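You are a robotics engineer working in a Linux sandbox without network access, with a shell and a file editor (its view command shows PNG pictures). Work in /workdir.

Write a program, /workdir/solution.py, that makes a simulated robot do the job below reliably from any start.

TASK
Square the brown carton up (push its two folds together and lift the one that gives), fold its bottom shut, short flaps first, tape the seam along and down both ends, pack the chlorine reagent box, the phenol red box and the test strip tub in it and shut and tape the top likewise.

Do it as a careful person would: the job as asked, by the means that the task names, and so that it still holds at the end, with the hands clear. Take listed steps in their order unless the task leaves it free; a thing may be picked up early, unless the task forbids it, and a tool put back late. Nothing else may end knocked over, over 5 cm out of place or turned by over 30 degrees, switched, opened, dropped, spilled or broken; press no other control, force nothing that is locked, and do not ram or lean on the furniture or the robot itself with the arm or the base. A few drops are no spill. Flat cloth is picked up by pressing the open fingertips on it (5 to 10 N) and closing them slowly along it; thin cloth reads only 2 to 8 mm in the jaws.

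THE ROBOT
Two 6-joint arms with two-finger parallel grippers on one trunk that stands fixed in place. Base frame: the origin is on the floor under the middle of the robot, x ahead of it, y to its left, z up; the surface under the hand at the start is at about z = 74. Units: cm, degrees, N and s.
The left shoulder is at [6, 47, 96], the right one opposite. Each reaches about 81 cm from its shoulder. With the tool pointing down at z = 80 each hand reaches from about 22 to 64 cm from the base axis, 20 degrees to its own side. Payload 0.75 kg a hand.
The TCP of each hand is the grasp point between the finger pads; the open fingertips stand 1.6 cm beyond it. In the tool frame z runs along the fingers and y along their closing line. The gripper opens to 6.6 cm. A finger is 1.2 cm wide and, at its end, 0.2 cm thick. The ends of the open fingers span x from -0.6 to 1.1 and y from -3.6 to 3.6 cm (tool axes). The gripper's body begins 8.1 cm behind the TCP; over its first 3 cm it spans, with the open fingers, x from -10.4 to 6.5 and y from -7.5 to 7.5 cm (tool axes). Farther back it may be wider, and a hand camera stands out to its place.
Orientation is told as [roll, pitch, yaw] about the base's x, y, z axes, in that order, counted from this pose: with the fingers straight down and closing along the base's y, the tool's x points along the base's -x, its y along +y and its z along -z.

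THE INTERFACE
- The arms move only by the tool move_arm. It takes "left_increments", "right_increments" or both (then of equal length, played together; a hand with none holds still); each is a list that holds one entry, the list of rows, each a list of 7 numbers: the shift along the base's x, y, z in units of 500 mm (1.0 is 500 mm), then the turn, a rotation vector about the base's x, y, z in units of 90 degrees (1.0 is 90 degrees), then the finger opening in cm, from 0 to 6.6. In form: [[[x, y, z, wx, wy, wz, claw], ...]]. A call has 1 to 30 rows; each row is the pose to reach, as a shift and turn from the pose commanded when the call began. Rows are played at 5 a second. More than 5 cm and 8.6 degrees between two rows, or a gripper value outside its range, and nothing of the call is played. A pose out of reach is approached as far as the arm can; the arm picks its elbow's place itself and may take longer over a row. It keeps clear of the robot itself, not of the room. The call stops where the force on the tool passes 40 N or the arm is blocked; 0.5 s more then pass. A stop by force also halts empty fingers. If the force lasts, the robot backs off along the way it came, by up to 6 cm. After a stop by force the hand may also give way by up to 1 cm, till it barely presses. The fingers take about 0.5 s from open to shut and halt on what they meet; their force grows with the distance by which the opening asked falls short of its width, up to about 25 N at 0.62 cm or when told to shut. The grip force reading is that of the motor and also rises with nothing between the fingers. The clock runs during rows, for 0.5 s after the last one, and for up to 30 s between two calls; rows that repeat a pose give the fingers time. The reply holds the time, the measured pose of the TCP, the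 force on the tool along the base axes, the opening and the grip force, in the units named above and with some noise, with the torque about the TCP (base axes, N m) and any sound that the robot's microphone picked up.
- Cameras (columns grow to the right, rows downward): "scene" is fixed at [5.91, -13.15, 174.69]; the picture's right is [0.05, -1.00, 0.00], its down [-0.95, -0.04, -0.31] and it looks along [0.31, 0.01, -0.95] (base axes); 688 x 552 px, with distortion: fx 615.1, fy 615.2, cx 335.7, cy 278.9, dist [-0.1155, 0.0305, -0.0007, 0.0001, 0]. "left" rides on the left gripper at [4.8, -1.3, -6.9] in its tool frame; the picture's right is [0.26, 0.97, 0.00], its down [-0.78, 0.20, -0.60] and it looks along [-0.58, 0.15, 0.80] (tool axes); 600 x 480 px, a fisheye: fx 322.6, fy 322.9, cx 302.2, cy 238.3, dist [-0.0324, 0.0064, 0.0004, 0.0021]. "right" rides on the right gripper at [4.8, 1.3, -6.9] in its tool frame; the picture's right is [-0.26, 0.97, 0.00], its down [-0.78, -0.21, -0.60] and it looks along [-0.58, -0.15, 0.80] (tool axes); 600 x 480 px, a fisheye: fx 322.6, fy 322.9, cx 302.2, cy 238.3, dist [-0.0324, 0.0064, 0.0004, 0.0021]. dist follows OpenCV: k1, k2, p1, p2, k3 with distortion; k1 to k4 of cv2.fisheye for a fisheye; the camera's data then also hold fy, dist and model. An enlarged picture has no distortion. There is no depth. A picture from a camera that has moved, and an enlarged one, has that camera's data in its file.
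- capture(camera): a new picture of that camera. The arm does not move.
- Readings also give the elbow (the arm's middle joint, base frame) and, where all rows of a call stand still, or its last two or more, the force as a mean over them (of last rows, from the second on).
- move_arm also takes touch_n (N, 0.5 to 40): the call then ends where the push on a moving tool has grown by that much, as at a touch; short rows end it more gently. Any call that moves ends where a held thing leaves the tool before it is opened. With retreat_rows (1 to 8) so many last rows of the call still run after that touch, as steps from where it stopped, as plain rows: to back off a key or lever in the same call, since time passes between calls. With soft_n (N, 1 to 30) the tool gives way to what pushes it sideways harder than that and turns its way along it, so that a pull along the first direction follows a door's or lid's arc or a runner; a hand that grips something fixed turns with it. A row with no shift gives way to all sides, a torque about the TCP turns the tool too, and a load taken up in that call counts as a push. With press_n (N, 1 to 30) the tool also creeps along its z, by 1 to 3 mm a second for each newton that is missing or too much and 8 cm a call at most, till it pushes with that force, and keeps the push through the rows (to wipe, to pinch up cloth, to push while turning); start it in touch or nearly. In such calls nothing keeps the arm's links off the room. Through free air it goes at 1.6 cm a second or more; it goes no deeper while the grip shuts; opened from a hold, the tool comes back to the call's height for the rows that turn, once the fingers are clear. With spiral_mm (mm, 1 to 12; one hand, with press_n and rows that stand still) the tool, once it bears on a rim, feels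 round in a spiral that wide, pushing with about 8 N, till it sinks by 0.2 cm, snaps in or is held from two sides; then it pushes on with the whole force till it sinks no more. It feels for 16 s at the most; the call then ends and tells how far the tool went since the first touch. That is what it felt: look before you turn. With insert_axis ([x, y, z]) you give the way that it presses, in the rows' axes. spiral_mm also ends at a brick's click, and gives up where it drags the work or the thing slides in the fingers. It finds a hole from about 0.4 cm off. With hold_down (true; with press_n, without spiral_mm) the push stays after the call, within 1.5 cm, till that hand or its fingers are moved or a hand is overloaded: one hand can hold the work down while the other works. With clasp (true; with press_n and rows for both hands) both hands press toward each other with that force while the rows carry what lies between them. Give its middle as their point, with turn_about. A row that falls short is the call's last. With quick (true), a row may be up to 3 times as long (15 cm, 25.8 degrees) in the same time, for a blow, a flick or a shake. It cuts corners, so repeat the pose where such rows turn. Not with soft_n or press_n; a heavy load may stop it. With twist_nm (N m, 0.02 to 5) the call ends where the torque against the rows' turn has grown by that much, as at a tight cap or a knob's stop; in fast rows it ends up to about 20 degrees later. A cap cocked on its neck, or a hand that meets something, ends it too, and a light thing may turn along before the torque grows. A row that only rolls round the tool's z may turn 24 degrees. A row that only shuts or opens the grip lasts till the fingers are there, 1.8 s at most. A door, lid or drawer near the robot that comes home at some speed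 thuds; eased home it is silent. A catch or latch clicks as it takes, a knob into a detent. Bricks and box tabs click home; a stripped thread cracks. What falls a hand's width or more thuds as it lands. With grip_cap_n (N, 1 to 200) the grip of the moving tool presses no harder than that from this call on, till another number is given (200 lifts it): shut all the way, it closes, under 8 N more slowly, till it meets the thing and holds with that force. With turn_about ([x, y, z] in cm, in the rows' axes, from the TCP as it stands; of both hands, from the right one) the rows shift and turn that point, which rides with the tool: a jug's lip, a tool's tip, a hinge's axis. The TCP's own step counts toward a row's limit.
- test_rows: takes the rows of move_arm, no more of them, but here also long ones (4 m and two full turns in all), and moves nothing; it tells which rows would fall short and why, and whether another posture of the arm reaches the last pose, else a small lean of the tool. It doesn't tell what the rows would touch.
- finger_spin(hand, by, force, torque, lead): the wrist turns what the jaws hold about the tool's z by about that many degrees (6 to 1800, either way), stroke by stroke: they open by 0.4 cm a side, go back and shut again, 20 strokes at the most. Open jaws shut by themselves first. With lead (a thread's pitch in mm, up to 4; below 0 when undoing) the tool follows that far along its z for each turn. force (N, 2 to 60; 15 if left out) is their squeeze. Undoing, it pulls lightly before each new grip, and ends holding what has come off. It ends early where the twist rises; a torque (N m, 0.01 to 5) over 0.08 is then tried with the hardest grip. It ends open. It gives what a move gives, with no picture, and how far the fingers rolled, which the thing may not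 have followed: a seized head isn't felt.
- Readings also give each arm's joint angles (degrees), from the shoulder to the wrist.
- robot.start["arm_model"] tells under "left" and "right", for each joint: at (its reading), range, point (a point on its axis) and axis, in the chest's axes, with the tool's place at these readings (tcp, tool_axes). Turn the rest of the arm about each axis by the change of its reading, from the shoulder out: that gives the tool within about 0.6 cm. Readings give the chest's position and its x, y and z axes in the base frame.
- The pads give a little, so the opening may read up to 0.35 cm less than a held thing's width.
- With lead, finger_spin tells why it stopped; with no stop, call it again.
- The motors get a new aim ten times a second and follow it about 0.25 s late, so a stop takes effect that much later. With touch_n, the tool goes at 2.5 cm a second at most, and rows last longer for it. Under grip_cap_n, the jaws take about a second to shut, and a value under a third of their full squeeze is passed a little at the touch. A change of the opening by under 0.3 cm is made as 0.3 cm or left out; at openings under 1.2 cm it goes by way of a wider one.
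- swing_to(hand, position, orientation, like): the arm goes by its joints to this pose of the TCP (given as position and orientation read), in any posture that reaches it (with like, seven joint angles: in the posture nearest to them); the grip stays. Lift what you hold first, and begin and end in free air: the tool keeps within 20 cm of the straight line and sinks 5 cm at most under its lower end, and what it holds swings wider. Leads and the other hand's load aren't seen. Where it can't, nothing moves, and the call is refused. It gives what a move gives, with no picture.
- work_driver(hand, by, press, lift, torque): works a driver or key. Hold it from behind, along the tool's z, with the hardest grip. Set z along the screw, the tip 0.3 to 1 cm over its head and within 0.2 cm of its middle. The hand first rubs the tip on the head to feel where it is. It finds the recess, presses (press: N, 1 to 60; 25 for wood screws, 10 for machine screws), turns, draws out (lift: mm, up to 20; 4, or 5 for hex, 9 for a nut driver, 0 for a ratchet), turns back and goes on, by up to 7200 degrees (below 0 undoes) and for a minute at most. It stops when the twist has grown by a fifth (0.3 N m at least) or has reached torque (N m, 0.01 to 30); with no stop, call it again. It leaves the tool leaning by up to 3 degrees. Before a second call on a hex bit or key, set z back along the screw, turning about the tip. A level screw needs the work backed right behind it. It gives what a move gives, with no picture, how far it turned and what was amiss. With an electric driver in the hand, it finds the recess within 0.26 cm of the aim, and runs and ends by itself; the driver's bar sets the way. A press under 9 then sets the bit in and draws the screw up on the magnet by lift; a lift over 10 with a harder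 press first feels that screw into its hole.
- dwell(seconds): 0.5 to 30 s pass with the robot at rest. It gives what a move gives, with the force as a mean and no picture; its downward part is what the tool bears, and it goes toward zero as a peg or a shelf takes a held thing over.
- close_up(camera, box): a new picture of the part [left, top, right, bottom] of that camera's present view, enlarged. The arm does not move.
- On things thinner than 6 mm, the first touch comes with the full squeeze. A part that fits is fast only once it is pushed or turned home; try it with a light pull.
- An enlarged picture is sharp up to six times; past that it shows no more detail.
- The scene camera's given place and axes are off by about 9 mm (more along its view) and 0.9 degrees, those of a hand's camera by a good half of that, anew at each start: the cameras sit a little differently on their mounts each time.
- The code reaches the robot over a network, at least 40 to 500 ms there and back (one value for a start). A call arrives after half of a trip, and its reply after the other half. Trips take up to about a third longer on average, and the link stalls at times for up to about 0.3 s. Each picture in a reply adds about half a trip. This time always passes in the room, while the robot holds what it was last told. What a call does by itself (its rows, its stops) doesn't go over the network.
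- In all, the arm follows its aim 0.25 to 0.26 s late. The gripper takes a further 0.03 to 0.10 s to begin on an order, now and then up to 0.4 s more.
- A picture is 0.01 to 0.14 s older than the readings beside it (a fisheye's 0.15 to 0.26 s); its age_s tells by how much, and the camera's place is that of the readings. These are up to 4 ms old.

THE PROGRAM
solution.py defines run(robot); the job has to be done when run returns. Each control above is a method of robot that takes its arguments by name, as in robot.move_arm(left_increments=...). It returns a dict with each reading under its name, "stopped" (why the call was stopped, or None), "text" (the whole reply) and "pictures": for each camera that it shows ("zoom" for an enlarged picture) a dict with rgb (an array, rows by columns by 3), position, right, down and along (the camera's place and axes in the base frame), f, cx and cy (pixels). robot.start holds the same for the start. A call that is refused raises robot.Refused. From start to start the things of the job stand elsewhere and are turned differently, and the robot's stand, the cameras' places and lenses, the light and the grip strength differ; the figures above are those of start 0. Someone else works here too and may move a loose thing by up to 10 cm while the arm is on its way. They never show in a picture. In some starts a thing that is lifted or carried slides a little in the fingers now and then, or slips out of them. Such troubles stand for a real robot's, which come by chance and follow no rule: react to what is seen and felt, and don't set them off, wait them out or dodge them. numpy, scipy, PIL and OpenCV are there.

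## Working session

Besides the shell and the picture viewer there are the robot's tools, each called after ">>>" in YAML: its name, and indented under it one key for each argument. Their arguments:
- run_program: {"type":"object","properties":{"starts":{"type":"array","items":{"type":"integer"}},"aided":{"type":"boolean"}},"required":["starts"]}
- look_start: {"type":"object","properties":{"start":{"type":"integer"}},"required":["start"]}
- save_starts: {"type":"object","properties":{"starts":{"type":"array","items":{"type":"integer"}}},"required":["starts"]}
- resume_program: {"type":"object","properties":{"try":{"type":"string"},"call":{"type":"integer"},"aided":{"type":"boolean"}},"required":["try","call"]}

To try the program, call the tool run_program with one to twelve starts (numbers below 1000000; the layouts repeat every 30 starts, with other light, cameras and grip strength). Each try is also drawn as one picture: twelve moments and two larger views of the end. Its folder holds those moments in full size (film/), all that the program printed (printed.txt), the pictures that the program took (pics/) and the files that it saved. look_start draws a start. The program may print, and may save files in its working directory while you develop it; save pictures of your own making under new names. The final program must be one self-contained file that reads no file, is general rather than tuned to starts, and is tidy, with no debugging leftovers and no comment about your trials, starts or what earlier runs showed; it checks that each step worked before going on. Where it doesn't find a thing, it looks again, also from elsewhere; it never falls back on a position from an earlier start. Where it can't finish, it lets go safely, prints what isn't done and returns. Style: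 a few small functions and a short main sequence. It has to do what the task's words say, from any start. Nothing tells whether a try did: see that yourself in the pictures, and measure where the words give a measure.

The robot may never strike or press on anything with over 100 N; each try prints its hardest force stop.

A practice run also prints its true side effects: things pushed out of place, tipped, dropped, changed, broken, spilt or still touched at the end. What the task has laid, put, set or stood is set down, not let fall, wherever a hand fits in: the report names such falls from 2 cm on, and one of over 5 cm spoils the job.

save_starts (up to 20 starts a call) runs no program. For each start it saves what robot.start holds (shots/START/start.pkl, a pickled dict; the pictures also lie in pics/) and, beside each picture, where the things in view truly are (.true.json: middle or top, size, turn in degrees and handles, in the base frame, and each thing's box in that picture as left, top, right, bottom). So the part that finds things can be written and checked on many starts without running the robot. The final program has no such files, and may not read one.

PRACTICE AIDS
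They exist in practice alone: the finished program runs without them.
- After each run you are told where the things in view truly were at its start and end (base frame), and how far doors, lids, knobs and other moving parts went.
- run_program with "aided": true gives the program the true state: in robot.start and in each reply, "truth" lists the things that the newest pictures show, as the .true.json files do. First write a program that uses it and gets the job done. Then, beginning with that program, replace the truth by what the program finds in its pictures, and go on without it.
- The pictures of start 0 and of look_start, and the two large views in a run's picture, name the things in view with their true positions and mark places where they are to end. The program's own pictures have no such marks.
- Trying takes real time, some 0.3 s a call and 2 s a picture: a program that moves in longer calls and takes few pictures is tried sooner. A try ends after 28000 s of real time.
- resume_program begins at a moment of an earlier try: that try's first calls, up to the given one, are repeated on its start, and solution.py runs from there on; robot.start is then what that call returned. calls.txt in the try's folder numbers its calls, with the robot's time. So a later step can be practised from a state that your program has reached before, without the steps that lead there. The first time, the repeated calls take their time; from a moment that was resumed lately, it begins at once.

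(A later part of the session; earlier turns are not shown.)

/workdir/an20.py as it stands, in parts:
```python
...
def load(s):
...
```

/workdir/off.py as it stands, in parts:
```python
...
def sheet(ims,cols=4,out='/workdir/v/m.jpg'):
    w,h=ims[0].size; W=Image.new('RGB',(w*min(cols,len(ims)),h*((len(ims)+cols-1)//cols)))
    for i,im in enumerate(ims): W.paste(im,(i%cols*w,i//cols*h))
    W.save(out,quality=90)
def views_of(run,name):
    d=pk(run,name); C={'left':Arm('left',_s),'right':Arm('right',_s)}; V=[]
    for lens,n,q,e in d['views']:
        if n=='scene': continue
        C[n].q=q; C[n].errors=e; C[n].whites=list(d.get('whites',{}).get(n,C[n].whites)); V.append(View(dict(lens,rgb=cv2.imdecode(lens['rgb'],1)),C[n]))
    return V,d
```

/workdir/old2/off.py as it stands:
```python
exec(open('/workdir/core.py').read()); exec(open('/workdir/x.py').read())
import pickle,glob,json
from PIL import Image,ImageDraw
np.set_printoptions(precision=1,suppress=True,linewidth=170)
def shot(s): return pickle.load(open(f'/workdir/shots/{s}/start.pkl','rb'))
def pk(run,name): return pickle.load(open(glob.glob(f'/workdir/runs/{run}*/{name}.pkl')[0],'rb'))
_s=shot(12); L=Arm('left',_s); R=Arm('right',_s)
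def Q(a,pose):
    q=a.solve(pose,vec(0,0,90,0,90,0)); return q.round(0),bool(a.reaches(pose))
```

>>> run_program:
  starts: [51,112,139,154,133,137,106,129,125,100,122,126]
  aided: true

```text
start 51: the program ran to its end; ended at 1465 s after 799 calls; force stops 0; side effects: none; picture: runs/137_start51/film.png
truly, at the start (base frame, cm): brown carton middle [39.1, -16.7, 74.2], turned -90.0 degrees; chlorine reagent box middle [30.0, 11.2, 75.7], turned -9.0 degrees; brown carton inside top [34.6, -16.7, 81.8], turned -90.0 degrees; phenol red box middle [49.2, 19.9, 75.5], turned 35.0 degrees; test strip tub middle [41.2, 15.8, 76.2], turned 60.0 degrees; brown carton left wall middle [39.1, -13.2, 74.8], turned to 2.0 degrees (shut 90.0, open 0.0); brown carton left bottom flap middle [30.6, -13.2, 74.8], turned to 0.0 degrees (shut 90.0, open 0.0); brown carton front bottom flap middle [30.2, -16.7, 74.2], turned to 0.0 degrees (shut 90.0, open 0.0); brown carton left top flap middle [47.6, -13.2, 74.8], turned to 0.0 degrees (shut 90.0, open 0.0); brown carton front top flap middle [48.0, -16.7, 74.2], turned to 0.0 degrees (shut 90.0, open 0.0); brown carton back wall middle [39.1, -31.7, 75.1], turned to 178.0 degrees (shut 90.0, open 0.0); brown carton back bottom flap middle [30.2, -31.7, 75.1], turned to 0.0 degrees (shut 90.0, open 0.0); brown carton back top flap middle [48.0, -31.7, 75.1], turned to 0.0 degrees (shut 90.0, open 0.0); brown carton right wall middle [39.1, -35.2, 74.4], turned to 2.0 degrees (shut 90.0, open 0.0); brown carton right bottom flap middle [30.6, -35.2, 74.4], turned to -0.0 degrees (shut 90.0, open 0.0); brown carton right top flap middle [47.6, -35.2, 74.4], turned to -0.0 degrees (shut 90.0,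 open 0.0)
truly, at the end (base frame, cm): brown carton middle [38.2, 0.9, 79.2], turned -12.0 degrees; brown carton back top flap middle [35.6, -10.4, 84.3], turned to 90.2 degrees (shut 90.0, open 0.0); brown carton back wall middle [34.8, -14.1, 79.2], turned to 88.8 degrees (shut 90.0, open 0.0); brown carton right top flap middle [43.7, -8.0, 83.9], turned to 90.0 degrees (shut 90.0, open 0.0); brown carton left top flap middle [29.3, -5.2, 83.9], turned to 90.1 degrees (shut 90.0, open 0.0); brown carton front top flap middle [37.4, -2.9, 84.3], turned to 90.3 degrees (shut 90.0, open 0.0); brown carton right wall middle [47.5, -8.9, 79.2], turned to 91.2 degrees (shut 90.0, open 0.0); brown carton left wall middle [25.6, -4.4, 79.2], turned to 91.2 degrees (shut 90.0, open 0.0); brown carton back bottom flap middle [35.6, -10.4, 74.2], turned to 90.0 degrees (shut 90.0, open 0.0)
truly, parts that move: brown carton left wall turns from 90 (shut) to 0 (open) degrees: 2 at the start, 2 to 133.5 on the way, 91.2 at the end; brown carton left bottom flap turns from 90 (shut) to 0 (open) degrees: 0 at the start, 0 to 145.4 on the way, 89.7 at the end; brown carton front bottom flap turns from 90 (shut) to 0 (open) degrees: 0 at the start, -2 to 90.3 on the way, 90 at the end; brown carton left top flap turns from 90 (shut) to 0 (open) degrees: 0 at the start, 0 to 145.8 on the way, 90.1 at the end; brown carton front top flap turns from 90 (shut) to 0 (open) degrees: 0 at the start, -4.3 to 90.3 on the way, 90.3 at the end; brown carton back wall turns from 90 (shut) to 0 (open) degrees: 178 at the start, 46.5 to 178 on the way, 88.8 at the end; brown carton back bottom flap turns from 90 (shut) to 0 (open) degrees: 0 at the start, -1.5 to 90.3 on the way, 90 at the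 end; brown carton back top flap turns from 90 (shut) to 0 (open) degrees: 0 at the start, -2.4 to 90.3 on the way, 90.2 at the end

start 112: the program ran to its end; ended at 1485 s after 781 calls; force stops 0; side effects: none; picture: runs/137_start112/film.png
truly, at the start (base frame, cm): brown carton middle [34.9, -16.2, 74.2], turned -93.0 degrees; chlorine reagent box middle [36.4, 9.6, 75.7], turned 50.0 degrees; brown carton inside top [30.4, -15.9, 81.8], turned -93.0 degrees; phenol red box middle [34.6, 22.3, 75.5], turned -176.0 degrees; test strip tub middle [56.2, 2.7, 76.2], turned -149.0 degrees; brown carton back wall middle [34.1, -31.1, 75.1], turned to 178.0 degrees (shut 90.0, open 0.0); brown carton left wall middle [35.0, -12.7, 74.8], turned to 2.0 degrees (shut 90.0, open 0.0); brown carton front top flap middle [43.7, -16.6, 74.2], turned to 0.0 degrees (shut 90.0, open 0.0); brown carton left top flap middle [43.5, -13.1, 74.8], turned to 0.0 degrees (shut 90.0, open 0.0); brown carton back top flap middle [43.0, -31.6, 75.1], turned to 0.0 degrees (shut 90.0, open 0.0); brown carton front bottom flap middle [26.0, -15.7, 74.2], turned to 0.0 degrees (shut 90.0, open 0.0); brown carton left bottom flap middle [26.5, -12.2, 74.8], turned to 0.0 degrees (shut 90.0, open 0.0); brown carton back bottom flap middle [25.2, -30.7, 75.1], turned to 0.0 degrees (shut 90.0, open 0.0); leaflet middle [68.5, -24.4, 87.3], turned -90.0 degrees
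truly, at the end (base frame, cm): brown carton middle [38.3, 0.9, 79.2], turned -9.0 degrees; brown carton back top flap middle [36.5, -10.5, 84.3], turned to 90.2 degrees (shut 90.0, open 0.0); brown carton back wall middle [35.9, -14.3, 79.2], turned to 90.3 degrees (shut 90.0, open 0.0); brown carton right top flap middle [44.4, -7.9, 83.9], turned to 90.0 degrees (shut 90.0, open 0.0); brown carton left top flap middle [29.8, -5.5, 83.9], turned to 90.0 degrees (shut 90.0, open 0.0); brown carton front top flap middle [37.7, -2.9, 84.3], turned to 90.3 degrees (shut 90.0, open 0.0); brown carton right wall middle [48.1, -8.5, 79.2], turned to 89.7 degrees (shut 90.0, open 0.0); brown carton left wall middle [26.0, -4.9, 79.2], turned to 89.7 degrees (shut 90.0, open 0.0); leaflet middle [68.8, -24.4, 87.3], turned -90.0 degrees
truly, parts that move: brown carton back wall turns from 90 (shut) to 0 (open) degrees: 178 at the start, 52.4 to 178 on the way, 90.3 at the end; brown carton left wall turns from 90 (shut) to 0 (open) degrees: 2 at the start, 2 to 127.6 on the way, 89.7 at the end; brown carton front top flap turns from 90 (shut) to 0 (open) degrees: 0 at the start, -4.3 to 90.3 on the way, 90.3 at the end; brown carton left top flap turns from 90 (shut) to 0 (open) degrees: 0 at the start, 0 to 145.6 on the way, 90 at the end; brown carton back top flap turns from 90 (shut) to 0 (open) degrees: 0 at the start, -1.8 to 90.4 on the way, 90.2 at the end; brown carton front bottom flap turns from 90 (shut) to 0 (open) degrees: 0 at the start, -1.2 to 90.3 on the way, 90 at the end; brown carton left bottom flap turns from 90 (shut) to 0 (open) degrees: 0 at the start, 0 to 145 on the way, 89.7 at the end; brown carton back bottom flap turns from 90 (shut) to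 0 (open) degrees: 0 at the start, -1 to 90.3 on the way, 90 at the end

start 139: the program ran to its end; ended at 1659 s after 819 calls; force stops 0; side effects: none; picture: runs/137_start139/film.png
truly, at the start (base frame, cm): brown carton middle [30.9, -15.3, 74.2], turned -105.0 degrees; chlorine reagent box middle [48.4, 1.9, 75.7], turned -136.0 degrees; brown carton inside top [26.6, -14.1, 81.8], turned -105.0 degrees; phenol red box middle [39.3, 21.8, 75.5], turned -87.0 degrees; test strip tub middle [30.8, 8.1, 76.2], turned -159.0 degrees; brown carton back top flap middle [35.6, -32.0, 75.1], turned to 0.0 degrees (shut 90.0, open 0.0); brown carton back wall middle [27.0, -29.7, 75.1], turned to 178.0 degrees (shut 90.0, open 0.0); brown carton front top flap middle [39.5, -17.6, 74.2], turned to 0.0 degrees (shut 90.0, open 0.0); brown carton left top flap middle [40.0, -14.1, 74.8], turned to 0.0 degrees (shut 90.0, open 0.0); brown carton left wall middle [31.8, -11.9, 74.8], turned to 2.0 degrees (shut 90.0, open 0.0); leaflet middle [68.9, -24.2, 87.3], turned -90.0 degrees; brown carton back bottom flap middle [18.5, -27.4, 75.1], turned to 0.0 degrees (shut 90.0, open 0.0); brown carton front bottom flap middle [22.3, -12.9, 74.2], turned to 0.0 degrees (shut 90.0, open 0.0); brown carton left bottom flap middle [23.6, -9.7, 74.8], turned to 0.0 degrees (shut 90.0, open 0.0); blue tape gun middle [39.6, -63.0, 76.9], turned 2.0 degrees
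truly, at the end (base frame, cm): brown carton middle [37.7, 1.3, 79.2], turned -11.0 degrees; brown carton back top flap middle [35.5, -10.1, 84.3], turned to 90.2 degrees (shut 90.0, open 0.0); brown carton back wall middle [34.8, -13.8, 79.2], turned to 90.2 degrees (shut 90.0, open 0.0); brown carton right top flap middle [43.5, -7.7, 83.9], turned to 90.0 degrees (shut 90.0, open 0.0); brown carton left top flap middle [29.0, -4.9, 83.9], turned to 90.1 degrees (shut 90.0, open 0.0); brown carton front top flap middle [37.0, -2.5, 84.3], turned to 90.3 degrees (shut 90.0, open 0.0); brown carton right wall middle [47.2, -8.4, 79.2], turned to 89.8 degrees (shut 90.0, open 0.0); brown carton left wall middle [25.3, -4.2, 79.2], turned to 89.8 degrees (shut 90.0, open 0.0); leaflet middle [68.9, -24.2, 87.3], turned -90.0 degrees
truly, parts that move: brown carton back top flap turns from 90 (shut) to 0 (open) degrees: 0 at the start, -4.2 to 90.3 on the way, 90.2 at the end; brown carton back wall turns from 90 (shut) to 0 (open) degrees: 178 at the start, 53.7 to 178 on the way, 90.2 at the end; brown carton front top flap turns from 90 (shut) to 0 (open) degrees: 0 at the start, -6.8 to 90.3 on the way, 90.3 at the end; brown carton left top flap turns from 90 (shut) to 0 (open) degrees: 0 at the start, 0 to 146.1 on the way, 90.1 at the end; brown carton left wall turns from 90 (shut) to 0 (open) degrees: 2 at the start, 2 to 126.3 on the way, 89.8 at the end; brown carton back bottom flap turns from 90 (shut) to 0 (open) degrees: 0 at the start, -0.9 to 90.3 on the way, 90 at the end; brown carton front bottom flap turns from 90 (shut) to 0 (open) degrees: 0 at the start, -1.6 to 90.3 on the way, 90 at the end; brown carton left bottom flap turns from 90 (shut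) to 0 (open) degrees: 0 at the start, 0 to 145.9 on the way, 89.7 at the end

start 154: the program ran to its end; ended at 1640 s after 795 calls; force stops 0; side effects: none; picture: runs/137_start154/film.png
truly, at the start (base frame, cm): brown carton middle [36.8, -16.7, 74.2], turned -108.0 degrees; chlorine reagent box middle [28.1, 8.1, 75.7], turned -2.0 degrees; brown carton inside top [32.6, -15.3, 81.8], turned -108.0 degrees; phenol red box middle [42.0, 11.2, 75.5], turned 72.0 degrees; test strip tub middle [50.2, 16.7, 76.2], turned -89.0 degrees; brown carton back top flap middle [40.8, -33.7, 75.1], turned to 0.0 degrees (shut 90.0, open 0.0); brown carton back wall middle [32.3, -31.0, 75.1], turned to 178.0 degrees (shut 90.0, open 0.0); brown carton front top flap middle [45.3, -19.4, 74.2], turned to 0.0 degrees (shut 90.0, open 0.0); brown carton left top flap middle [46.0, -15.9, 74.8], turned to 0.0 degrees (shut 90.0, open 0.0); brown carton back bottom flap middle [23.8, -28.3, 75.1], turned to 0.0 degrees (shut 90.0, open 0.0); brown carton left wall middle [37.9, -13.3, 74.8], turned to 2.0 degrees (shut 90.0, open 0.0); brown carton front bottom flap middle [28.4, -14.0, 74.2], turned to 0.0 degrees (shut 90.0, open 0.0); brown carton left bottom flap middle [29.8, -10.8, 74.8], turned to 0.0 degrees (shut 90.0, open 0.0); leaflet middle [75.4, -23.1, 87.3], turned -92.0 degrees; blue tape gun middle [45.0, -63.2, 76.9], turned 31.0 degrees
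truly, at the end (base frame, cm): brown carton middle [38.0, 1.8, 79.2], turned -13.0 degrees; brown carton back top flap middle [35.5, -9.5, 84.3], turned to 90.2 degrees (shut 90.0, open 0.0); brown carton back wall middle [34.7, -13.2, 79.2], turned to 90.4 degrees (shut 90.0, open 0.0); brown carton right top flap middle [43.5, -7.4, 83.9], turned to 90.0 degrees (shut 90.0, open 0.0); brown carton left top flap middle [29.2, -4.1, 83.9], turned to 90.0 degrees (shut 90.0, open 0.0); brown carton front top flap middle [37.1, -1.9, 84.3], turned to 90.3 degrees (shut 90.0, open 0.0); brown carton right wall middle [47.2, -8.2, 79.2], turned to 89.6 degrees (shut 90.0, open 0.0); brown carton left wall middle [25.4, -3.3, 79.2], turned to 89.6 degrees (shut 90.0, open 0.0)
truly, parts that move: brown carton back top flap turns from 90 (shut) to 0 (open) degrees: 0 at the start, -2.6 to 90.4 on the way, 90.2 at the end; brown carton back wall turns from 90 (shut) to 0 (open) degrees: 178 at the start, 52.3 to 178 on the way, 90.4 at the end; brown carton front top flap turns from 90 (shut) to 0 (open) degrees: 0 at the start, -4.9 to 90.3 on the way, 90.3 at the end; brown carton left top flap turns from 90 (shut) to 0 (open) degrees: 0 at the start, 0 to 145.6 on the way, 90 at the end; brown carton back bottom flap turns from 90 (shut) to 0 (open) degrees: 0 at the start, -1.4 to 90.4 on the way, 90 at the end; brown carton left wall turns from 90 (shut) to 0 (open) degrees: 2 at the start, 2 to 127.7 on the way, 89.6 at the end; brown carton front bottom flap turns from 90 (shut) to 0 (open) degrees: 0 at the start, -1.5 to 90.4 on the way, 90 at the end; brown carton left bottom flap turns from 90 (shut) to 0 (open) degrees: 0 at the start, 0 to 145.5 on the way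, 89.7 at the end

start 133: the program ran to its end; ended at 1915 s after 983 calls; force stops 0; side effects: none; picture: runs/137_start133/film.png
truly, at the start (base frame, cm): chlorine reagent box middle [36.3, 9.6, 75.7], turned 173.0 degrees; brown carton inside top [35.8, -18.8, 81.8], turned -109.0 degrees; phenol red box middle [33.8, 27.4, 75.5], turned 100.0 degrees; test strip tub middle [57.9, 5.2, 76.2], turned 112.0 degrees; brown carton left bottom flap middle [33.1, -14.2, 74.8], turned to 0.0 degrees (shut 90.0, open 0.0); brown carton front bottom flap middle [31.7, -17.4, 74.2], turned to 0.0 degrees (shut 90.0, open 0.0); brown carton left wall middle [41.2, -17.0, 74.8], turned to 2.0 degrees (shut 90.0, open 0.0); brown carton back bottom flap middle [26.8, -31.6, 75.1], turned to 0.0 degrees (shut 90.0, open 0.0); brown carton back wall middle [35.2, -34.5, 75.1], turned to 178.0 degrees (shut 90.0, open 0.0); brown carton left top flap middle [49.2, -19.7, 74.8], turned to 0.0 degrees (shut 90.0, open 0.0); brown carton front top flap middle [48.5, -23.1, 74.2], turned to 0.0 degrees (shut 90.0, open 0.0); brown carton back top flap middle [43.7, -37.3, 75.1], turned to 0.0 degrees (shut 90.0, open 0.0)
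truly, at the end (base frame, cm): brown carton middle [37.1, -0.3, 79.2], turned -6.0 degrees; phenol red box middle [33.2, -6.4, 76.2], turned -96.0 degrees; test strip tub middle [38.4, -6.1, 76.8], turned -152.0 degrees; brown carton back top flap middle [35.8, -12.6, 86.6], turned to 53.2 degrees (shut 90.0, open 0.0); brown carton back wall middle [35.5, -15.6, 79.2], turned to 89.7 degrees (shut 90.0, open 0.0); brown carton left top flap middle [29.0, -7.3, 84.0], turned to 88.0 degrees (shut 90.0, open 0.0); brown carton right top flap middle [43.6, -8.7, 84.1], turned to 87.5 degrees (shut 90.0, open 0.0); brown carton front top flap middle [36.8, -3.4, 86.6], turned to 53.0 degrees (shut 90.0, open 0.0); brown carton left wall middle [25.2, -6.9, 79.2], turned to 90.3 degrees (shut 90.0, open 0.0); brown carton right wall middle [47.4, -9.1, 79.2], turned to 90.3 degrees (shut 90.0, open 0.0); blue tape gun middle [54.2, -43.8, 79.8], turned -154.0 degrees; brown carton back bottom flap middle [35.9, -11.8, 74.2], turned to 90.0 degrees (shut 90.0, open 0.0); brown carton left bottom flap middle [29.0, -7.3, 74.5], turned to 89.7 degrees (shut 90.0, open 0.0); brown carton right bottom flap middle [43.6, -8.7, 74.5], turned to 89.7 degrees (shut 90.0, open 0.0); brown carton front bottom flap middle [36.7, -4.1, 74.2], turned to 90.0 degrees (shut 90.0, open 0.0)
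truly, parts that move: brown carton left bottom flap turns from 90 (shut) to 0 (open) degrees: 0 at the start, 0 to 145.2 on the way, 89.7 at the end; brown carton front bottom flap turns from 90 (shut) to 0 (open) degrees: 0 at the start, -1.5 to 90.3 on the way, 90 at the end; brown carton left wall turns from 90 (shut) to 0 (open) degrees: 2 at the start, 2 to 128.3 on the way, 90.3 at the end; brown carton back bottom flap turns from 90 (shut) to 0 (open) degrees: 0 at the start, -1.4 to 90.4 on the way, 90 at the end; brown carton back wall turns from 90 (shut) to 0 (open) degrees: 178 at the start, 51.7 to 178 on the way, 89.7 at the end; brown carton left top flap turns from 90 (shut) to 0 (open) degrees: 0 at the start, 0 to 145.6 on the way, 88 at the end; brown carton front top flap turns from 90 (shut) to 0 (open) degrees: 0 at the start, -4.8 to 90.2 on the way, 53 at the end; brown carton back top flap turns from 90 (shut) to 0 (open) degrees: 0 at the start, -4.2 to 90.3 on the way, 53.2 at the end

start 137: the program ran to its end; ended at 1762 s after 891 calls; force stops 0; side effects: none; picture: runs/137_start137/film.png
truly, at the start (base frame, cm): brown carton middle [38.5, -28.6, 74.2], turned -81.0 degrees; chlorine reagent box middle [35.7, -7.3, 75.7], turned 54.0 degrees; brown carton inside top [34.1, -29.3, 81.8], turned -81.0 degrees; phenol red box middle [45.6, 16.6, 75.5], turned 179.0 degrees; test strip tub middle [54.4, -8.5, 76.2], turned -118.0 degrees; brown carton back bottom flap middle [32.0, -44.8, 75.1], turned to 0.0 degrees (shut 90.0, open 0.0); brown carton back wall middle [40.8, -43.4, 75.1], turned to 178.0 degrees (shut 90.0, open 0.0); brown carton back top flap middle [49.6, -42.1, 75.1], turned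 to 0.0 degrees (shut 90.0, open 0.0); brown carton front bottom flap middle [29.7, -30.0, 74.2], turned to 0.0 degrees (shut 90.0, open 0.0); brown carton left bottom flap middle [29.6, -26.4, 74.8], turned to 0.0 degrees (shut 90.0, open 0.0); brown carton left wall middle [38.0, -25.1, 74.8], turned to 2.0 degrees (shut 90.0, open 0.0); blue tape gun middle [43.6, -65.8, 76.9], turned 3.0 degrees; brown carton front top flap middle [47.3, -27.2, 74.2], turned to 0.0 degrees (shut 90.0, open 0.0); brown carton left top flap middle [46.4, -23.8, 74.8], turned to 0.0 degrees (shut 90.0, open 0.0)
truly, at the end (base frame, cm): brown carton middle [39.0, 1.0, 79.2], turned -12.0 degrees; brown carton back top flap middle [36.7, -10.1, 84.8], turned to 90.3 degrees (shut 90.0, open 0.0); brown carton back wall middle [35.8, -14.0, 79.9], turned to 90.5 degrees (shut 90.0, open 0.0); brown carton right top flap middle [44.6, -7.9, 84.2], turned to 90.0 degrees (shut 90.0, open 0.0); brown carton left top flap middle [30.3, -4.7, 84.2], turned to 90.0 degrees (shut 90.0, open 0.0); brown carton front top flap middle [38.2, -2.5, 84.4], turned to 90.3 degrees (shut 90.0, open 0.0); brown carton right wall middle [48.3, -8.9, 79.6], turned to 89.5 degrees (shut 90.0, open 0.0); brown carton left wall middle [26.5, -4.1, 79.6], turned to 89.5 degrees (shut 90.0, open 0.0)
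truly, parts that move: brown carton back bottom flap turns from 90 (shut) to 0 (open) degrees: 0 at the start, -1.5 to 90.3 on the way, 87.5 at the end; brown carton back wall turns from 90 (shut) to 0 (open) degrees: 178 at the start, 50.7 to 178 on the way, 90.5 at the end; brown carton back top flap turns from 90 (shut) to 0 (open) degrees: 0 at the start, -3 to 90.3 on the way, 90.3 at the end; brown carton front bottom flap turns from 90 (shut) to 0 (open) degrees: 0 at the start, -1.3 to 90.3 on the way, 87.6 at the end; brown carton left bottom flap turns from 90 (shut) to 0 (open) degrees: 0 at the start, 0 to 145.6 on the way, 89.6 at the end; brown carton left wall turns from 90 (shut) to 0 (open) degrees: 2 at the start, 2 to 129.3 on the way, 89.5 at the end; brown carton front top flap turns from 90 (shut) to 0 (open) degrees: 0 at the start, -5.2 to 90.3 on the way, 90.3 at the end; brown carton left top flap turns from 90 (shut) to 0 (open) degrees: 0 at the start, 0 to 145.8 on the way, 90 at the end

start 106: the program ran to its end; ended at 1591 s after 790 calls; force stops 0; side effects: none; picture: runs/137_start106/film.png
truly, at the start (base frame, cm): brown carton middle [37.2, -7.2, 74.2], turned -77.0 degrees; chlorine reagent box middle [32.0, 14.1, 75.7], turned -41.0 degrees; brown carton inside top [32.9, -8.2, 81.8], turned -77.0 degrees; phenol red box middle [43.4, 23.0, 75.5], turned -164.0 degrees; test strip tub middle [60.3, 2.5, 76.2], turned -67.0 degrees; brown carton left wall middle [36.5, -3.8, 74.8], turned to 2.0 degrees (shut 90.0, open 0.0); brown carton back bottom flap middle [32.0, -23.8, 75.1], turned to 0.0 degrees (shut 90.0, open 0.0); brown carton left top flap middle [44.7, -1.9, 74.8], turned to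 0.0 degrees (shut 90.0, open 0.0); brown carton front bottom flap middle [28.6, -9.2, 74.2], turned to 0.0 degrees (shut 90.0, open 0.0); brown carton left bottom flap middle [28.2, -5.7, 74.8], turned to 0.0 degrees (shut 90.0, open 0.0); brown carton back wall middle [40.6, -21.8, 75.1], turned to 178.0 degrees (shut 90.0, open 0.0); brown carton front top flap middle [45.9, -5.2, 74.2], turned to 0.0 degrees (shut 90.0, open 0.0); brown carton back top flap middle [49.3, -19.9, 75.1], turned to 0.0 degrees (shut 90.0, open 0.0)
truly, at the end (base frame, cm): brown carton middle [38.3, 1.3, 79.2], turned -14.0 degrees; brown carton back top flap middle [35.5, -9.9, 84.3], turned to 90.2 degrees (shut 90.0, open 0.0); brown carton back wall middle [34.6, -13.6, 79.2], turned to 90.1 degrees (shut 90.0, open 0.0); brown carton right top flap middle [43.6, -7.9, 83.9], turned to 90.0 degrees (shut 90.0, open 0.0); brown carton left top flap middle [29.3, -4.4, 83.9], turned to 90.1 degrees (shut 90.0, open 0.0); brown carton front top flap middle [37.4, -2.4, 84.3], turned to 90.3 degrees (shut 90.0, open 0.0); brown carton right wall middle [47.3, -8.8, 79.2], turned to 89.9 degrees (shut 90.0, open 0.0); brown carton left wall middle [25.6, -3.4, 79.2], turned to 89.9 degrees (shut 90.0, open 0.0); blue tape gun middle [42.5, -50.3, 76.9], turned 2.0 degrees
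truly, parts that move: brown carton left wall turns from 90 (shut) to 0 (open) degrees: 2 at the start, 2 to 129.2 on the way, 89.9 at the end; brown carton back bottom flap turns from 90 (shut) to 0 (open) degrees: 0 at the start, -1.5 to 90.3 on the way, 90 at the end; brown carton left top flap turns from 90 (shut) to 0 (open) degrees: 0 at the start, 0 to 145.4 on the way, 90.1 at the end; brown carton front bottom flap turns from 90 (shut) to 0 (open) degrees: 0 at the start, -2 to 90.3 on the way, 90 at the end; brown carton left bottom flap turns from 90 (shut) to 0 (open) degrees: 0 at the start, 0 to 145.1 on the way, 89.7 at the end; brown carton back wall turns from 90 (shut) to 0 (open) degrees: 178 at the start, 50.8 to 178 on the way, 90.1 at the end; brown carton front top flap turns from 90 (shut) to 0 (open) degrees: 0 at the start, -6.1 to 90.3 on the way, 90.3 at the end; brown carton back top flap turns from 90 (shut) to 0 (open) degrees: 0 at the start, -2.1 to 90.4 on the way, 90.2 at the end

start 129: the program ran to its end; ended at 1594 s after 787 calls; force stops 0; side effects: none; picture: runs/137_start129/film.png
truly, at the start (base frame, cm): chlorine reagent box middle [48.4, 13.9, 75.7], turned 57.0 degrees; brown carton inside top [41.7, -9.6, 81.8], turned -90.0 degrees; phenol red box middle [47.7, 29.4, 75.5], turned 45.0 degrees; test strip tub middle [60.0, 20.0, 76.2], turned -19.0 degrees; brown carton back bottom flap middle [37.3, -24.6, 75.1], turned to 0.0 degrees (shut 90.0, open 0.0); brown carton back wall middle [46.2, -24.6, 75.1], turned to 178.0 degrees (shut 90.0, open 0.0); brown carton front bottom flap middle [37.3, -9.6, 74.2], turned to 0.0 degrees (shut 90.0, open 0.0); brown carton left bottom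 flap middle [37.7, -6.1, 74.8], turned to 0.0 degrees (shut 90.0, open 0.0); brown carton left wall middle [46.2, -6.1, 74.8], turned to 2.0 degrees (shut 90.0, open 0.0); brown carton back top flap middle [55.1, -24.6, 75.1], turned to 0.0 degrees (shut 90.0, open 0.0); brown carton front top flap middle [55.0, -9.6, 74.2], turned to 0.0 degrees (shut 90.0, open 0.0); brown carton left top flap middle [54.7, -6.1, 74.8], turned to 0.0 degrees (shut 90.0, open 0.0); blue tape gun middle [47.6, -51.7, 76.9], turned 10.0 degrees
truly, at the end (base frame, cm): brown carton middle [37.9, 2.3, 79.2], turned -11.0 degrees; brown carton back top flap middle [35.8, -9.0, 84.3], turned to 90.2 degrees (shut 90.0, open 0.0); brown carton back wall middle [35.1, -12.8, 79.2], turned to 90.3 degrees (shut 90.0, open 0.0); brown carton right top flap middle [43.8, -6.6, 83.9], turned to 90.0 degrees (shut 90.0, open 0.0); brown carton left top flap middle [29.3, -3.9, 83.9], turned to 90.0 degrees (shut 90.0, open 0.0); brown carton front top flap middle [37.2, -1.4, 84.3], turned to 90.3 degrees (shut 90.0, open 0.0); brown carton right wall middle [47.5, -7.3, 79.2], turned to 89.7 degrees (shut 90.0, open 0.0); brown carton left wall middle [25.5, -3.2, 79.2], turned to 89.7 degrees (shut 90.0, open 0.0); blue tape gun middle [46.4, -51.7, 76.9], turned 9.0 degrees
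truly, parts that move: brown carton back bottom flap turns from 90 (shut) to 0 (open) degrees: 0 at the start, -1.4 to 90.4 on the way, 90 at the end; brown carton back wall turns from 90 (shut) to 0 (open) degrees: 178 at the start, 50.1 to 178 on the way, 90.3 at the end; brown carton front bottom flap turns from 90 (shut) to 0 (open) degrees: 0 at the start, -1.4 to 90.4 on the way, 90 at the end; brown carton left bottom flap turns from 90 (shut) to 0 (open) degrees: 0 at the start, 0 to 145.6 on the way, 89.7 at the end; brown carton left wall turns from 90 (shut) to 0 (open) degrees: 2 at the start, 2 to 129.9 on the way, 89.7 at the end; brown carton back top flap turns from 90 (shut) to 0 (open) degrees: 0 at the start, -1.8 to 90.4 on the way, 90.2 at the end; brown carton front top flap turns from 90 (shut) to 0 (open) degrees: 0 at the start, -4.3 to 90.3 on the way, 90.3 at the end; brown carton left top flap turns from 90 (shut) to 0 (open) degrees: 0 at the start, -0.3 to 145.3 on the way, 90 at the end

start 125: the program ran to its end; ended at 2096 s after 1067 calls; force stops 1, the hardest at 44 N; side effects: none; picture: runs/137_start125/film.png
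truly, at the start (base frame, cm): brown carton middle [36.6, -23.1, 74.2], turned -78.0 degrees; chlorine reagent box middle [47.1, 4.1, 75.7], turned 170.0 degrees; brown carton inside top [32.2, -24.0, 81.8], turned -78.0 degrees; phenol red box middle [52.5, 18.3, 75.5], turned 120.0 degrees; test strip tub middle [30.7, 0.6, 76.2], turned -172.0 degrees; brown carton back wall middle [39.8, -37.7, 75.1], turned to 178.0 degrees (shut 90.0, open 0.0); brown carton back top flap middle [48.5, -35.8, 75.1], turned to 0.0 degrees (shut 90.0, open 0.0); brown carton back bottom flap middle [31.1, -39.6, 75.1], turned to 0.0 degrees (shut 90.0, open 0.0); brown carton front top flap middle [45.2, -21.1, 74.2], turned to 0.0 degrees (shut 90.0, open 0.0); brown carton left wall middle [35.8, -19.6, 74.8], turned to 2.0 degrees (shut 90.0, open 0.0); brown carton left top flap middle [44.1, -17.8, 74.8], turned to 0.0 degrees (shut 90.0, open 0.0); brown carton front bottom flap middle [27.9, -25.0, 74.2], turned to 0.0 degrees (shut 90.0, open 0.0); brown carton left bottom flap middle [27.5, -21.5, 74.8], turned to 0.0 degrees (shut 90.0, open 0.0); leaflet middle [71.5, -23.9, 87.3], turned -92.0 degrees; blue tape gun middle [45.9, -61.9, 76.9], turned 16.0 degrees
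truly, at the end (base frame, cm): brown carton middle [39.1, 1.7, 79.2], turned -14.0 degrees; brown carton back top flap middle [35.9, -9.4, 84.3], turned to 90.2 degrees (shut 90.0, open 0.0); brown carton back wall middle [35.0, -13.2, 79.2], turned to 88.5 degrees (shut 90.0, open 0.0); brown carton right top flap middle [44.3, -7.4, 83.9], turned to 90.0 degrees (shut 90.0, open 0.0); brown carton left top flap middle [29.9, -4.1, 83.9], turned to 90.0 degrees (shut 90.0, open 0.0); brown carton front top flap middle [38.2, -2.0, 84.3], turned to 90.3 degrees (shut 90.0, open 0.0); brown carton right wall middle [47.9, -8.5, 79.2], turned to 91.5 degrees (shut 90.0, open 0.0); brown carton left wall middle [26.2, -3.1, 79.2], turned to 91.5 degrees (shut 90.0, open 0.0)
truly, parts that move: brown carton back wall turns from 90 (shut) to 0 (open) degrees: 178 at the start, 45 to 178 on the way, 88.5 at the end; brown carton back top flap turns from 90 (shut) to 0 (open) degrees: 0 at the start, -2.2 to 90.4 on the way, 90.2 at the end; brown carton back bottom flap turns from 90 (shut) to 0 (open) degrees: 0 at the start, -6.5 to 90.3 on the way, 90 at the end; brown carton front top flap turns from 90 (shut) to 0 (open) degrees: 0 at the start, -2.2 to 90.3 on the way, 90.3 at the end; brown carton left wall turns from 90 (shut) to 0 (open) degrees: 2 at the start, 2 to 135 on the way, 91.5 at the end; brown carton left top flap turns from 90 (shut) to 0 (open) degrees: 0 at the start, 0 to 145.6 on the way, 90 at the end; brown carton front bottom flap turns from 90 (shut) to 0 (open) degrees: 0 at the start, -5.5 to 90.3 on the way, 90 at the end; brown carton left bottom flap turns from 90 (shut) to 0 (open) degrees: 0 at the start, 0 to 140.6 on the way, 89.7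 at the end

start 100: the program ran to its end; ended at 1416 s after 741 calls; force stops 0; side effects: none; picture: runs/137_start100/film.png
truly, at the start (base frame, cm): brown carton middle [37.4, -16.8, 74.2], turned -74.0 degrees; chlorine reagent box middle [41.1, 5.3, 75.7], turned -152.0 degrees; brown carton inside top [33.1, -18.0, 81.8], turned -74.0 degrees; phenol red box middle [46.9, 21.6, 75.5], turned 42.0 degrees; test strip tub middle [53.6, 12.4, 76.2], turned -175.0 degrees; brown carton left wall middle [36.4, -13.4, 74.8], turned to 2.0 degrees (shut 90.0, open 0.0); brown carton front bottom flap middle [28.8, -19.2, 74.2], turned to 0.0 degrees (shut 90.0, open 0.0); brown carton left bottom flap middle [28.3, -15.7, 74.8], turned to 0.0 degrees (shut 90.0, open 0.0); brown carton back wall middle [41.5, -31.3, 75.1], turned to 178.0 degrees (shut 90.0, open 0.0); brown carton back bottom flap middle [32.9, -33.7, 75.1], turned to 0.0 degrees (shut 90.0, open 0.0); brown carton left top flap middle [44.6, -11.1, 74.8], turned to 0.0 degrees (shut 90.0, open 0.0); brown carton front top flap middle [46.0, -14.4, 74.2], turned to 0.0 degrees (shut 90.0, open 0.0); brown carton back top flap middle [50.0, -28.8, 75.1], turned to 0.0 degrees (shut 90.0, open 0.0)
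truly, at the end (base frame, cm): brown carton middle [37.4, 1.1, 79.2], turned -12.0 degrees; brown carton back top flap middle [35.2, -10.3, 84.3], turned to 90.2 degrees (shut 90.0, open 0.0); brown carton back wall middle [34.4, -14.0, 79.2], turned to 90.4 degrees (shut 90.0, open 0.0); brown carton right top flap middle [43.1, -8.0, 83.9], turned to 90.0 degrees (shut 90.0, open 0.0); brown carton left top flap middle [28.7, -5.0, 83.9], turned to 90.0 degrees (shut 90.0, open 0.0); brown carton front top flap middle [36.6, -2.7, 84.3], turned to 90.3 degrees (shut 90.0, open 0.0); brown carton right wall middle [46.9, -8.7, 79.2], turned to 89.6 degrees (shut 90.0, open 0.0); brown carton left wall middle [24.9, -4.3, 79.2], turned to 89.6 degrees (shut 90.0, open 0.0)
truly, parts that move: brown carton left wall turns from 90 (shut) to 0 (open) degrees: 2 at the start, 2 to 127.6 on the way, 89.6 at the end; brown carton front bottom flap turns from 90 (shut) to 0 (open) degrees: 0 at the start, -1.6 to 90.3 on the way, 90 at the end; brown carton left bottom flap turns from 90 (shut) to 0 (open) degrees: 0 at the start, 0 to 145 on the way, 89.7 at the end; brown carton back wall turns from 90 (shut) to 0 (open) degrees: 178 at the start, 52.4 to 178 on the way, 90.4 at the end; brown carton back bottom flap turns from 90 (shut) to 0 (open) degrees: 0 at the start, -0.9 to 90.3 on the way, 90 at the end; brown carton left top flap turns from 90 (shut) to 0 (open) degrees: 0 at the start, 0 to 145.5 on the way, 90 at the end; brown carton front top flap turns from 90 (shut) to 0 (open) degrees: 0 at the start, -5.8 to 90.4 on the way, 90.3 at the end; brown carton back top flap turns from 90 (shut) to 0 (open) degrees: 0 at the start, -2.9 to 90.4 on the way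, 90.2 at the end

start 122: the program ran to its end; ended at 1897 s after 833 calls; force stops 0; side effects: none; picture: runs/137_start122/film.png
truly, at the start (base frame, cm): brown carton middle [35.7, -13.3, 74.2], turned -62.0 degrees; chlorine reagent box middle [28.5, 9.1, 75.7], turned 30.0 degrees; brown carton inside top [31.7, -15.5, 81.8], turned -62.0 degrees; phenol red box middle [38.0, 21.6, 75.5], turned -42.0 degrees; test strip tub middle [55.8, 21.0, 76.2], turned 122.0 degrees; brown carton left wall middle [34.0, -10.3, 74.8], turned to 2.0 degrees (shut 90.0, open 0.0); brown carton back wall middle [42.8, -26.5, 75.1], turned to 178.0 degrees (shut 90.0, open 0.0); brown carton front top flap middle [43.5, -9.1, 74.2], turned to 0.0 degrees (shut 90.0, open 0.0); brown carton left top flap middle [41.5, -6.2, 74.8], turned to 0.0 degrees (shut 90.0, open 0.0); brown carton front bottom flap middle [27.8, -17.6, 74.2], turned to 0.0 degrees (shut 90.0, open 0.0); brown carton left bottom flap middle [26.5, -14.3, 74.8], turned to 0.0 degrees (shut 90.0, open 0.0); brown carton back top flap middle [50.6, -22.3, 75.1], turned to 0.0 degrees (shut 90.0, open 0.0); brown carton back bottom flap middle [35.0, -30.8, 75.1], turned to 0.0 degrees (shut 90.0, open 0.0); leaflet middle [75.2, -13.1, 87.3], turned -90.0 degrees
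truly, at the end (base frame, cm): brown carton middle [38.2, 1.4, 79.2], turned -12.0 degrees; brown carton back top flap middle [35.8, -9.9, 84.3], turned to 90.2 degrees (shut 90.0, open 0.0); brown carton back wall middle [35.0, -13.6, 79.2], turned to 90.1 degrees (shut 90.0, open 0.0); brown carton right top flap middle [43.8, -7.7, 83.9], turned to 90.0 degrees (shut 90.0, open 0.0); brown carton left top flap middle [29.4, -4.6, 83.9], turned to 90.0 degrees (shut 90.0, open 0.0); brown carton front top flap middle [37.4, -2.4, 84.3], turned to 90.3 degrees (shut 90.0, open 0.0); brown carton right wall middle [47.5, -8.5, 79.2], turned to 89.9 degrees (shut 90.0, open 0.0); brown carton left wall middle [25.7, -3.8, 79.2], turned to 89.9 degrees (shut 90.0, open 0.0); blue tape gun middle [48.9, -52.8, 76.9], turned 2.0 degrees
truly, parts that move: brown carton left wall turns from 90 (shut) to 0 (open) degrees: 2 at the start, 2 to 128.5 on the way, 89.9 at the end; brown carton back wall turns from 90 (shut) to 0 (open) degrees: 178 at the start, 51.5 to 178 on the way, 90.1 at the end; brown carton front top flap turns from 90 (shut) to 0 (open) degrees: 0 at the start, -2.9 to 90.3 on the way, 90.3 at the end; brown carton left top flap turns from 90 (shut) to 0 (open) degrees: 0 at the start, 0 to 145.7 on the way, 90 at the end; brown carton front bottom flap turns from 90 (shut) to 0 (open) degrees: 0 at the start, -1.5 to 90.4 on the way, 90 at the end; brown carton left bottom flap turns from 90 (shut) to 0 (open) degrees: 0 at the start, 0 to 144.8 on the way, 89.7 at the end; brown carton back top flap turns from 90 (shut) to 0 (open) degrees: 0 at the start, -1.8 to 90.4 on the way, 90.2 at the end; brown carton back bottom flap turns from 90 (shut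) to 0 (open) degrees: 0 at the start, -1.5 to 90.5 on the way, 90 at the end

start 126: the program ran to its end; ended at 1701 s after 912 calls; force stops 0; side effects: none; picture: runs/137_start126/film.png
truly, at the start (base frame, cm): brown carton middle [41.5, -17.2, 74.2], turned -104.0 degrees; chlorine reagent box middle [32.1, 11.0, 75.7], turned 66.0 degrees; brown carton inside top [37.1, -16.1, 81.8], turned -104.0 degrees; phenol red box middle [26.1, -0.4, 75.5], turned -24.0 degrees; test strip tub middle [59.8, 5.2, 76.2], turned -128.0 degrees; brown carton back top flap middle [46.6, -33.9, 75.1], turned to 0.0 degrees (shut 90.0, open 0.0); brown carton back wall middle [37.9, -31.8, 75.1], turned to 178.0 degrees (shut 90.0, open 0.0); brown carton back bottom flap middle [29.3, -29.7, 75.1], turned to 0.0 degrees (shut 90.0, open 0.0); brown carton front top flap middle [50.1, -19.3, 74.2], turned to 0.0 degrees (shut 90.0, open 0.0); brown carton left top flap middle [50.5, -15.8, 74.8], turned to 0.0 degrees (shut 90.0, open 0.0); brown carton left wall middle [42.3, -13.8, 74.8], turned to 2.0 degrees (shut 90.0, open 0.0); brown carton front bottom flap middle [32.8, -15.1, 74.2], turned to 0.0 degrees (shut 90.0, open 0.0); brown carton left bottom flap middle [34.0, -11.8, 74.8], turned to 0.0 degrees (shut 90.0, open 0.0); leaflet middle [75.5, -33.7, 87.3], turned -89.0 degrees; blue tape gun middle [49.5, -67.2, 76.9], turned 24.0 degrees
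truly, at the end (base frame, cm): brown carton middle [37.6, 1.4, 79.2], turned -12.0 degrees; brown carton back top flap middle [35.3, -9.9, 84.3], turned to 90.2 degrees (shut 90.0, open 0.0); brown carton back wall middle [34.5, -13.6, 79.2], turned to 90.4 degrees (shut 90.0, open 0.0); brown carton right top flap middle [43.2, -7.6, 83.9], turned to 89.9 degrees (shut 90.0, open 0.0); brown carton left top flap middle [28.8, -4.6, 83.9], turned to 89.9 degrees (shut 90.0, open 0.0); brown carton front top flap middle [36.8, -2.3, 84.3], turned to 90.2 degrees (shut 90.0, open 0.0); brown carton right wall middle [47.0, -8.4, 79.2], turned to 89.6 degrees (shut 90.0, open 0.0); brown carton left wall middle [25.1, -3.8, 79.2], turned to 89.6 degrees (shut 90.0, open 0.0)
truly, parts that move: brown carton back top flap turns from 90 (shut) to 0 (open) degrees: 0 at the start, -1.2 to 90.3 on the way, 90.2 at the end; brown carton back wall turns from 90 (shut) to 0 (open) degrees: 178 at the start, 50.1 to 178 on the way, 90.4 at the end; brown carton back bottom flap turns from 90 (shut) to 0 (open) degrees: 0 at the start, -0.2 to 90.4 on the way, 90 at the end; brown carton front top flap turns from 90 (shut) to 0 (open) degrees: 0 at the start, -2.4 to 90.3 on the way, 90.2 at the end; brown carton left top flap turns from 90 (shut) to 0 (open) degrees: 0 at the start, 0 to 145.2 on the way, 89.9 at the end; brown carton left wall turns from 90 (shut) to 0 (open) degrees: 2 at the start, 2 to 129.9 on the way, 89.6 at the end; brown carton front bottom flap turns from 90 (shut) to 0 (open) degrees: 0 at the start, -1.1 to 90.4 on the way, 90 at the end; brown carton left bottom flap turns from 90 (shut) to 0 (open) degrees: 0 at the start, 0 to 144.9 on the way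, 89.7 at the end
```

```bash
cd /workdir; for r in runs/137_*; do echo $r $(grep -E '== end|GAVE|CRASH' $r/log.txt); grep -E 'TROUB|RANGE|TEXT|stayed False|STOP' $r/log.txt | grep -v 'row 5 (right hand): the held' | cut -c1-190 | head -14; done
```

```text
runs/137_start100 [726] == end t=1386
[233] STOP stopped in row 8 (right hand): the held thing left the tool; the commanded pose is now the measured one
runs/137_start106 [775] == end t=1560
[233] STOP stopped in row 8 (right hand): the held thing left the tool; the commanded pose is now the measured one
runs/137_start112 [766] == end t=1455
[262] STOP stopped in row 8 (right hand): the held thing left the tool; the commanded pose is now the measured one
runs/137_start122 [818] == end t=1859
[288] STOP stopped in row 6 (right hand): the held thing left the tool; the commanded pose is now the measured one
runs/137_start125 [1052] == end t=2065
[397] STOP stopped in row 27 (right hand): the force on the tool passed its limit at 44 N (the readings are from after the stop); the command
[397] TROUBLE stopped in row 27 (right hand): the force on the tool passed its limit at 44 N (the readings are from after the stop); the commanded pose is now the measured one ['fold_short_f
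[527] TROUBLE the tape does not stick to the far end ['tape', 'lay_strip', 'tape_far_end']
[956] TROUBLE the tape does not stick to the far end ['tape', 'lay_strip', 'tape_far_end']
runs/137_start126 [897] == end t=1671
[252] STOP stopped in row 11 (right hand): the held thing left the tool; the commanded pose is now the measured one
[560] TROUBLE the phenol red box is not in the hand ['pack', '__enter__', 'holding']
[806] TROUBLE the tape does not stick to the seam ['tape', 'lay_strip', 'tape_seam']
runs/137_start129 [772] == end t=1557
[246] STOP stopped in row 8 (right hand): the held thing left the tool; the commanded pose is now the measured one
runs/137_start133 [983] GAVE UP the tape gun is nowhere to be seen
[98] STOP stopped in row 1 (left hand): the held thing left the tool; the commanded pose is now the measured one
[102] TROUBLE the phenol red box is not in the hand ['clear_table', 'put', 'check_held']
[328] STOP stopped in row 8 (right hand): the held thing left the tool; the commanded pose is now the measured one
[822] STOP stopped in row 12 (right hand): the held thing left the tool; the commanded pose is now the measured one
[828] TROUBLE the tape gun is not in the hand ['tape', 'lay_strip', 'check_held']
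[849] RANGE right [56 68 19 13 86 45] ['take_gun', 'reach_for', 'swing', 'pl']
[851] TROUBLE the tape gun is not to be seen ['tape', '__enter__', 'wielding']
[853] RANGE right [59 72 11 1 96 52] ['clench', 'go', 'move', 'pl']
[854] RANGE right [59 70 11 1 99 52] ['recover', 'go', 'move', 'pl']
[855] RANGE right [59 70 11 1 99 52] ['withdraw', 'rise', 'move', 'pl']
[856] RANGE right [55 64 18 4 97 49] ['recover', 'withdraw', 'swing', 'pl']
[881] TROUBLE the tape gun is nowhere to be seen ['tape', '__enter__', 'wielding']
[915] TROUBLE the tape gun is nowhere to be seen ['tape', '__enter__', 'wielding']
[947] TROUBLE the tape gun is nowhere to be seen ['tape', '__enter__', 'wielding']
runs/137_start137 [876] == end t=1730
[355] STOP stopped in row 6 (right hand): the held thing left the tool; the commanded pose is now the measured one
runs/137_start139 [804] == end t=1628
[311] STOP stopped in row 7 (right hand): the held thing left the tool; the commanded pose is now the measured one
runs/137_start154 [780] == end t=1607
[283] STOP stopped in row 8 (right hand): the held thing left the tool; the commanded pose is now the measured one
runs/137_start51 [784] == end t=1436
```

```bash
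cd /workdir; ./tl 137_start133 805 856 200 | grep -v 'NOT FOUND' | head -40; python3 - <<'E'
from off import *
import off
fs=[f for f in sorted(glob.glob('runs/137_start133/f08*.pkl')) if int(f[-8:-4])>=836][:14]
ims=[]
for f in fs:
    d=pickle.load(open(f,'rb'))
    if d['name']!='tape gun' or not d['views']: continue
    off.pk=lambda a,b:d; V,_=off.views_of('',''); im=V[0].lens['rgb'].copy(); cv2.putText(im,f[-9:-4],(10,470),0,0.8,(255,255,0),2); ims.append(Image.fromarray(im))
print(d['known']['blue tape gun'])
ims=[Image.open(sorted(glob.glob('runs/137_start133/film/*'))[-1]).convert('RGB').resize((600,480))]+ims[:5]
sheet(ims,3)
E
```

```text
[805] [11.5 -41.7 16.5] e[0.1 -0.1 -0] F9 C[-0 -0 1] p49 k-0 ro [25.2 -38.9 2.9] w2.18
[808] stayed True 0.64 [0.4 -0 1.1 -0.1 0 0 0 0]
[821] [11.5 -41.5 17.1] e[0.1 0.1 0.6] F7 C[-0.1 0.1 0.6] p49 k-0 ro [-2.1 -41.3 3.4] w2.18
[822] STOP stopped in row 12 (right hand): the held thing left the tool; the commanded pose is now the measured one
[823] [8.4 -19.4 -0.4] e[0.4 0.6 0.6] F4 C[-0.1 0 0.8] p13 k-52 ro [-5.5 -46.1 8] w0.0 STALE
[824] [8.4 -19.4 -0.4] e[0.4 0.6 0.6] F3 C[-0.1 0 0.8] p13 k-52 ro [-5.5 -46.1 8] w0.0 STALE
[825] [8.4 -19.4 -0.4] e[0.4 0.6 0.6] F3 C[-0.1 0 0.8] p13 k-52 ro [-5.5 -46.1 8] w0.0 STALE
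[826] [15.3 -12.4 -3] e[0.8 0.6 1] F7 C[-0.1 0 0.8] p11 k-56 ro [-5.5 -45.8 7.9] w0.0 STALE
[827] [7.8 -17.5 6.9] e[0.6 0.5 0.9] F8 C[-0.1 0 0.8] p8 k-61 ro [-5.4 -45.3 7.7] w0.0 STALE
[828] TROUBLE the tape gun is not in the hand [tape, lay_strip, check_held]
[828] L[29.3 4.2 93] e[0.7 -0.8 1.5] F[3 -10 -0] w4.8 R[40 -25.7 91.4] e[0.6 0.3 0.9] F[6 2 3] w0.0 C[38.2, 0.9, 79.2] y-12 t90 W=90 bb=90 bt=53 fb=90 ft=53 lb=90 lt=88 rb=90 rt=88
[839] find carton lr [36.2 -6.9 76.4 91.6 88 88 57.7 58.5] err [-0.3 -0.3 -1.2] s0.79 moved 0.1 W=90 bb=90 bt=53 fb=90 ft=53 lb=90 lt=88 rb=90 rt=88
[843] find tape g r [65.5 -32.5 -100.5] err [11.3 11.3 53.5] s0.50 moved 37.8
[847] find tape g r [50.5 32.9 -156.4] err [-3.7 76.7 -2.4] s0.58 moved 67.0
[849] find tape g r [56.7 45.3 -172] err [2.5 89.1 -18] s0.53 moved 13.9
[849] RANGE right [56 68 19 13 86 45] [take_gun, reach_for, swing, pl]
[851] TROUBLE the tape gun is not to be seen [tape, __enter__, wielding]
[851] L[33.6 24.5 111] e[-0.1 0.1 0.2] F[2 -0 -0] R[36.5 4.6 83.1] e[-0.1 0.1 0.3] F[-4 -7 2] C[37.1, -0.3, 79.2] y-6 t90 W=90 bb=90 bt=53 fb=90 ft=53 lb=90 lt=88 rb=90 rt=88
[853] RANGE right [59 72 11 1 96 52] [clench, go, move, pl]
[854] RANGE right [59 70 11 1 99 52] [recover, go, move, pl]
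[855] RANGE right [59 70 11 1 99 52] [withdraw, rise, move, pl]
[856] RANGE right [55 64 18 4 97 49] [recover, withdraw, swing, pl]
{'name': 'blue tape gun', 'centre': [54.2, -43.8, 79.8], 'size': [30.7, 12.5, 5.8], 'yaw': -154.0, 'tilt': 90, 'foot_top_z': [71.4, 88.2], 'handles': [[62.7, -39.6, 80.1]]}
```

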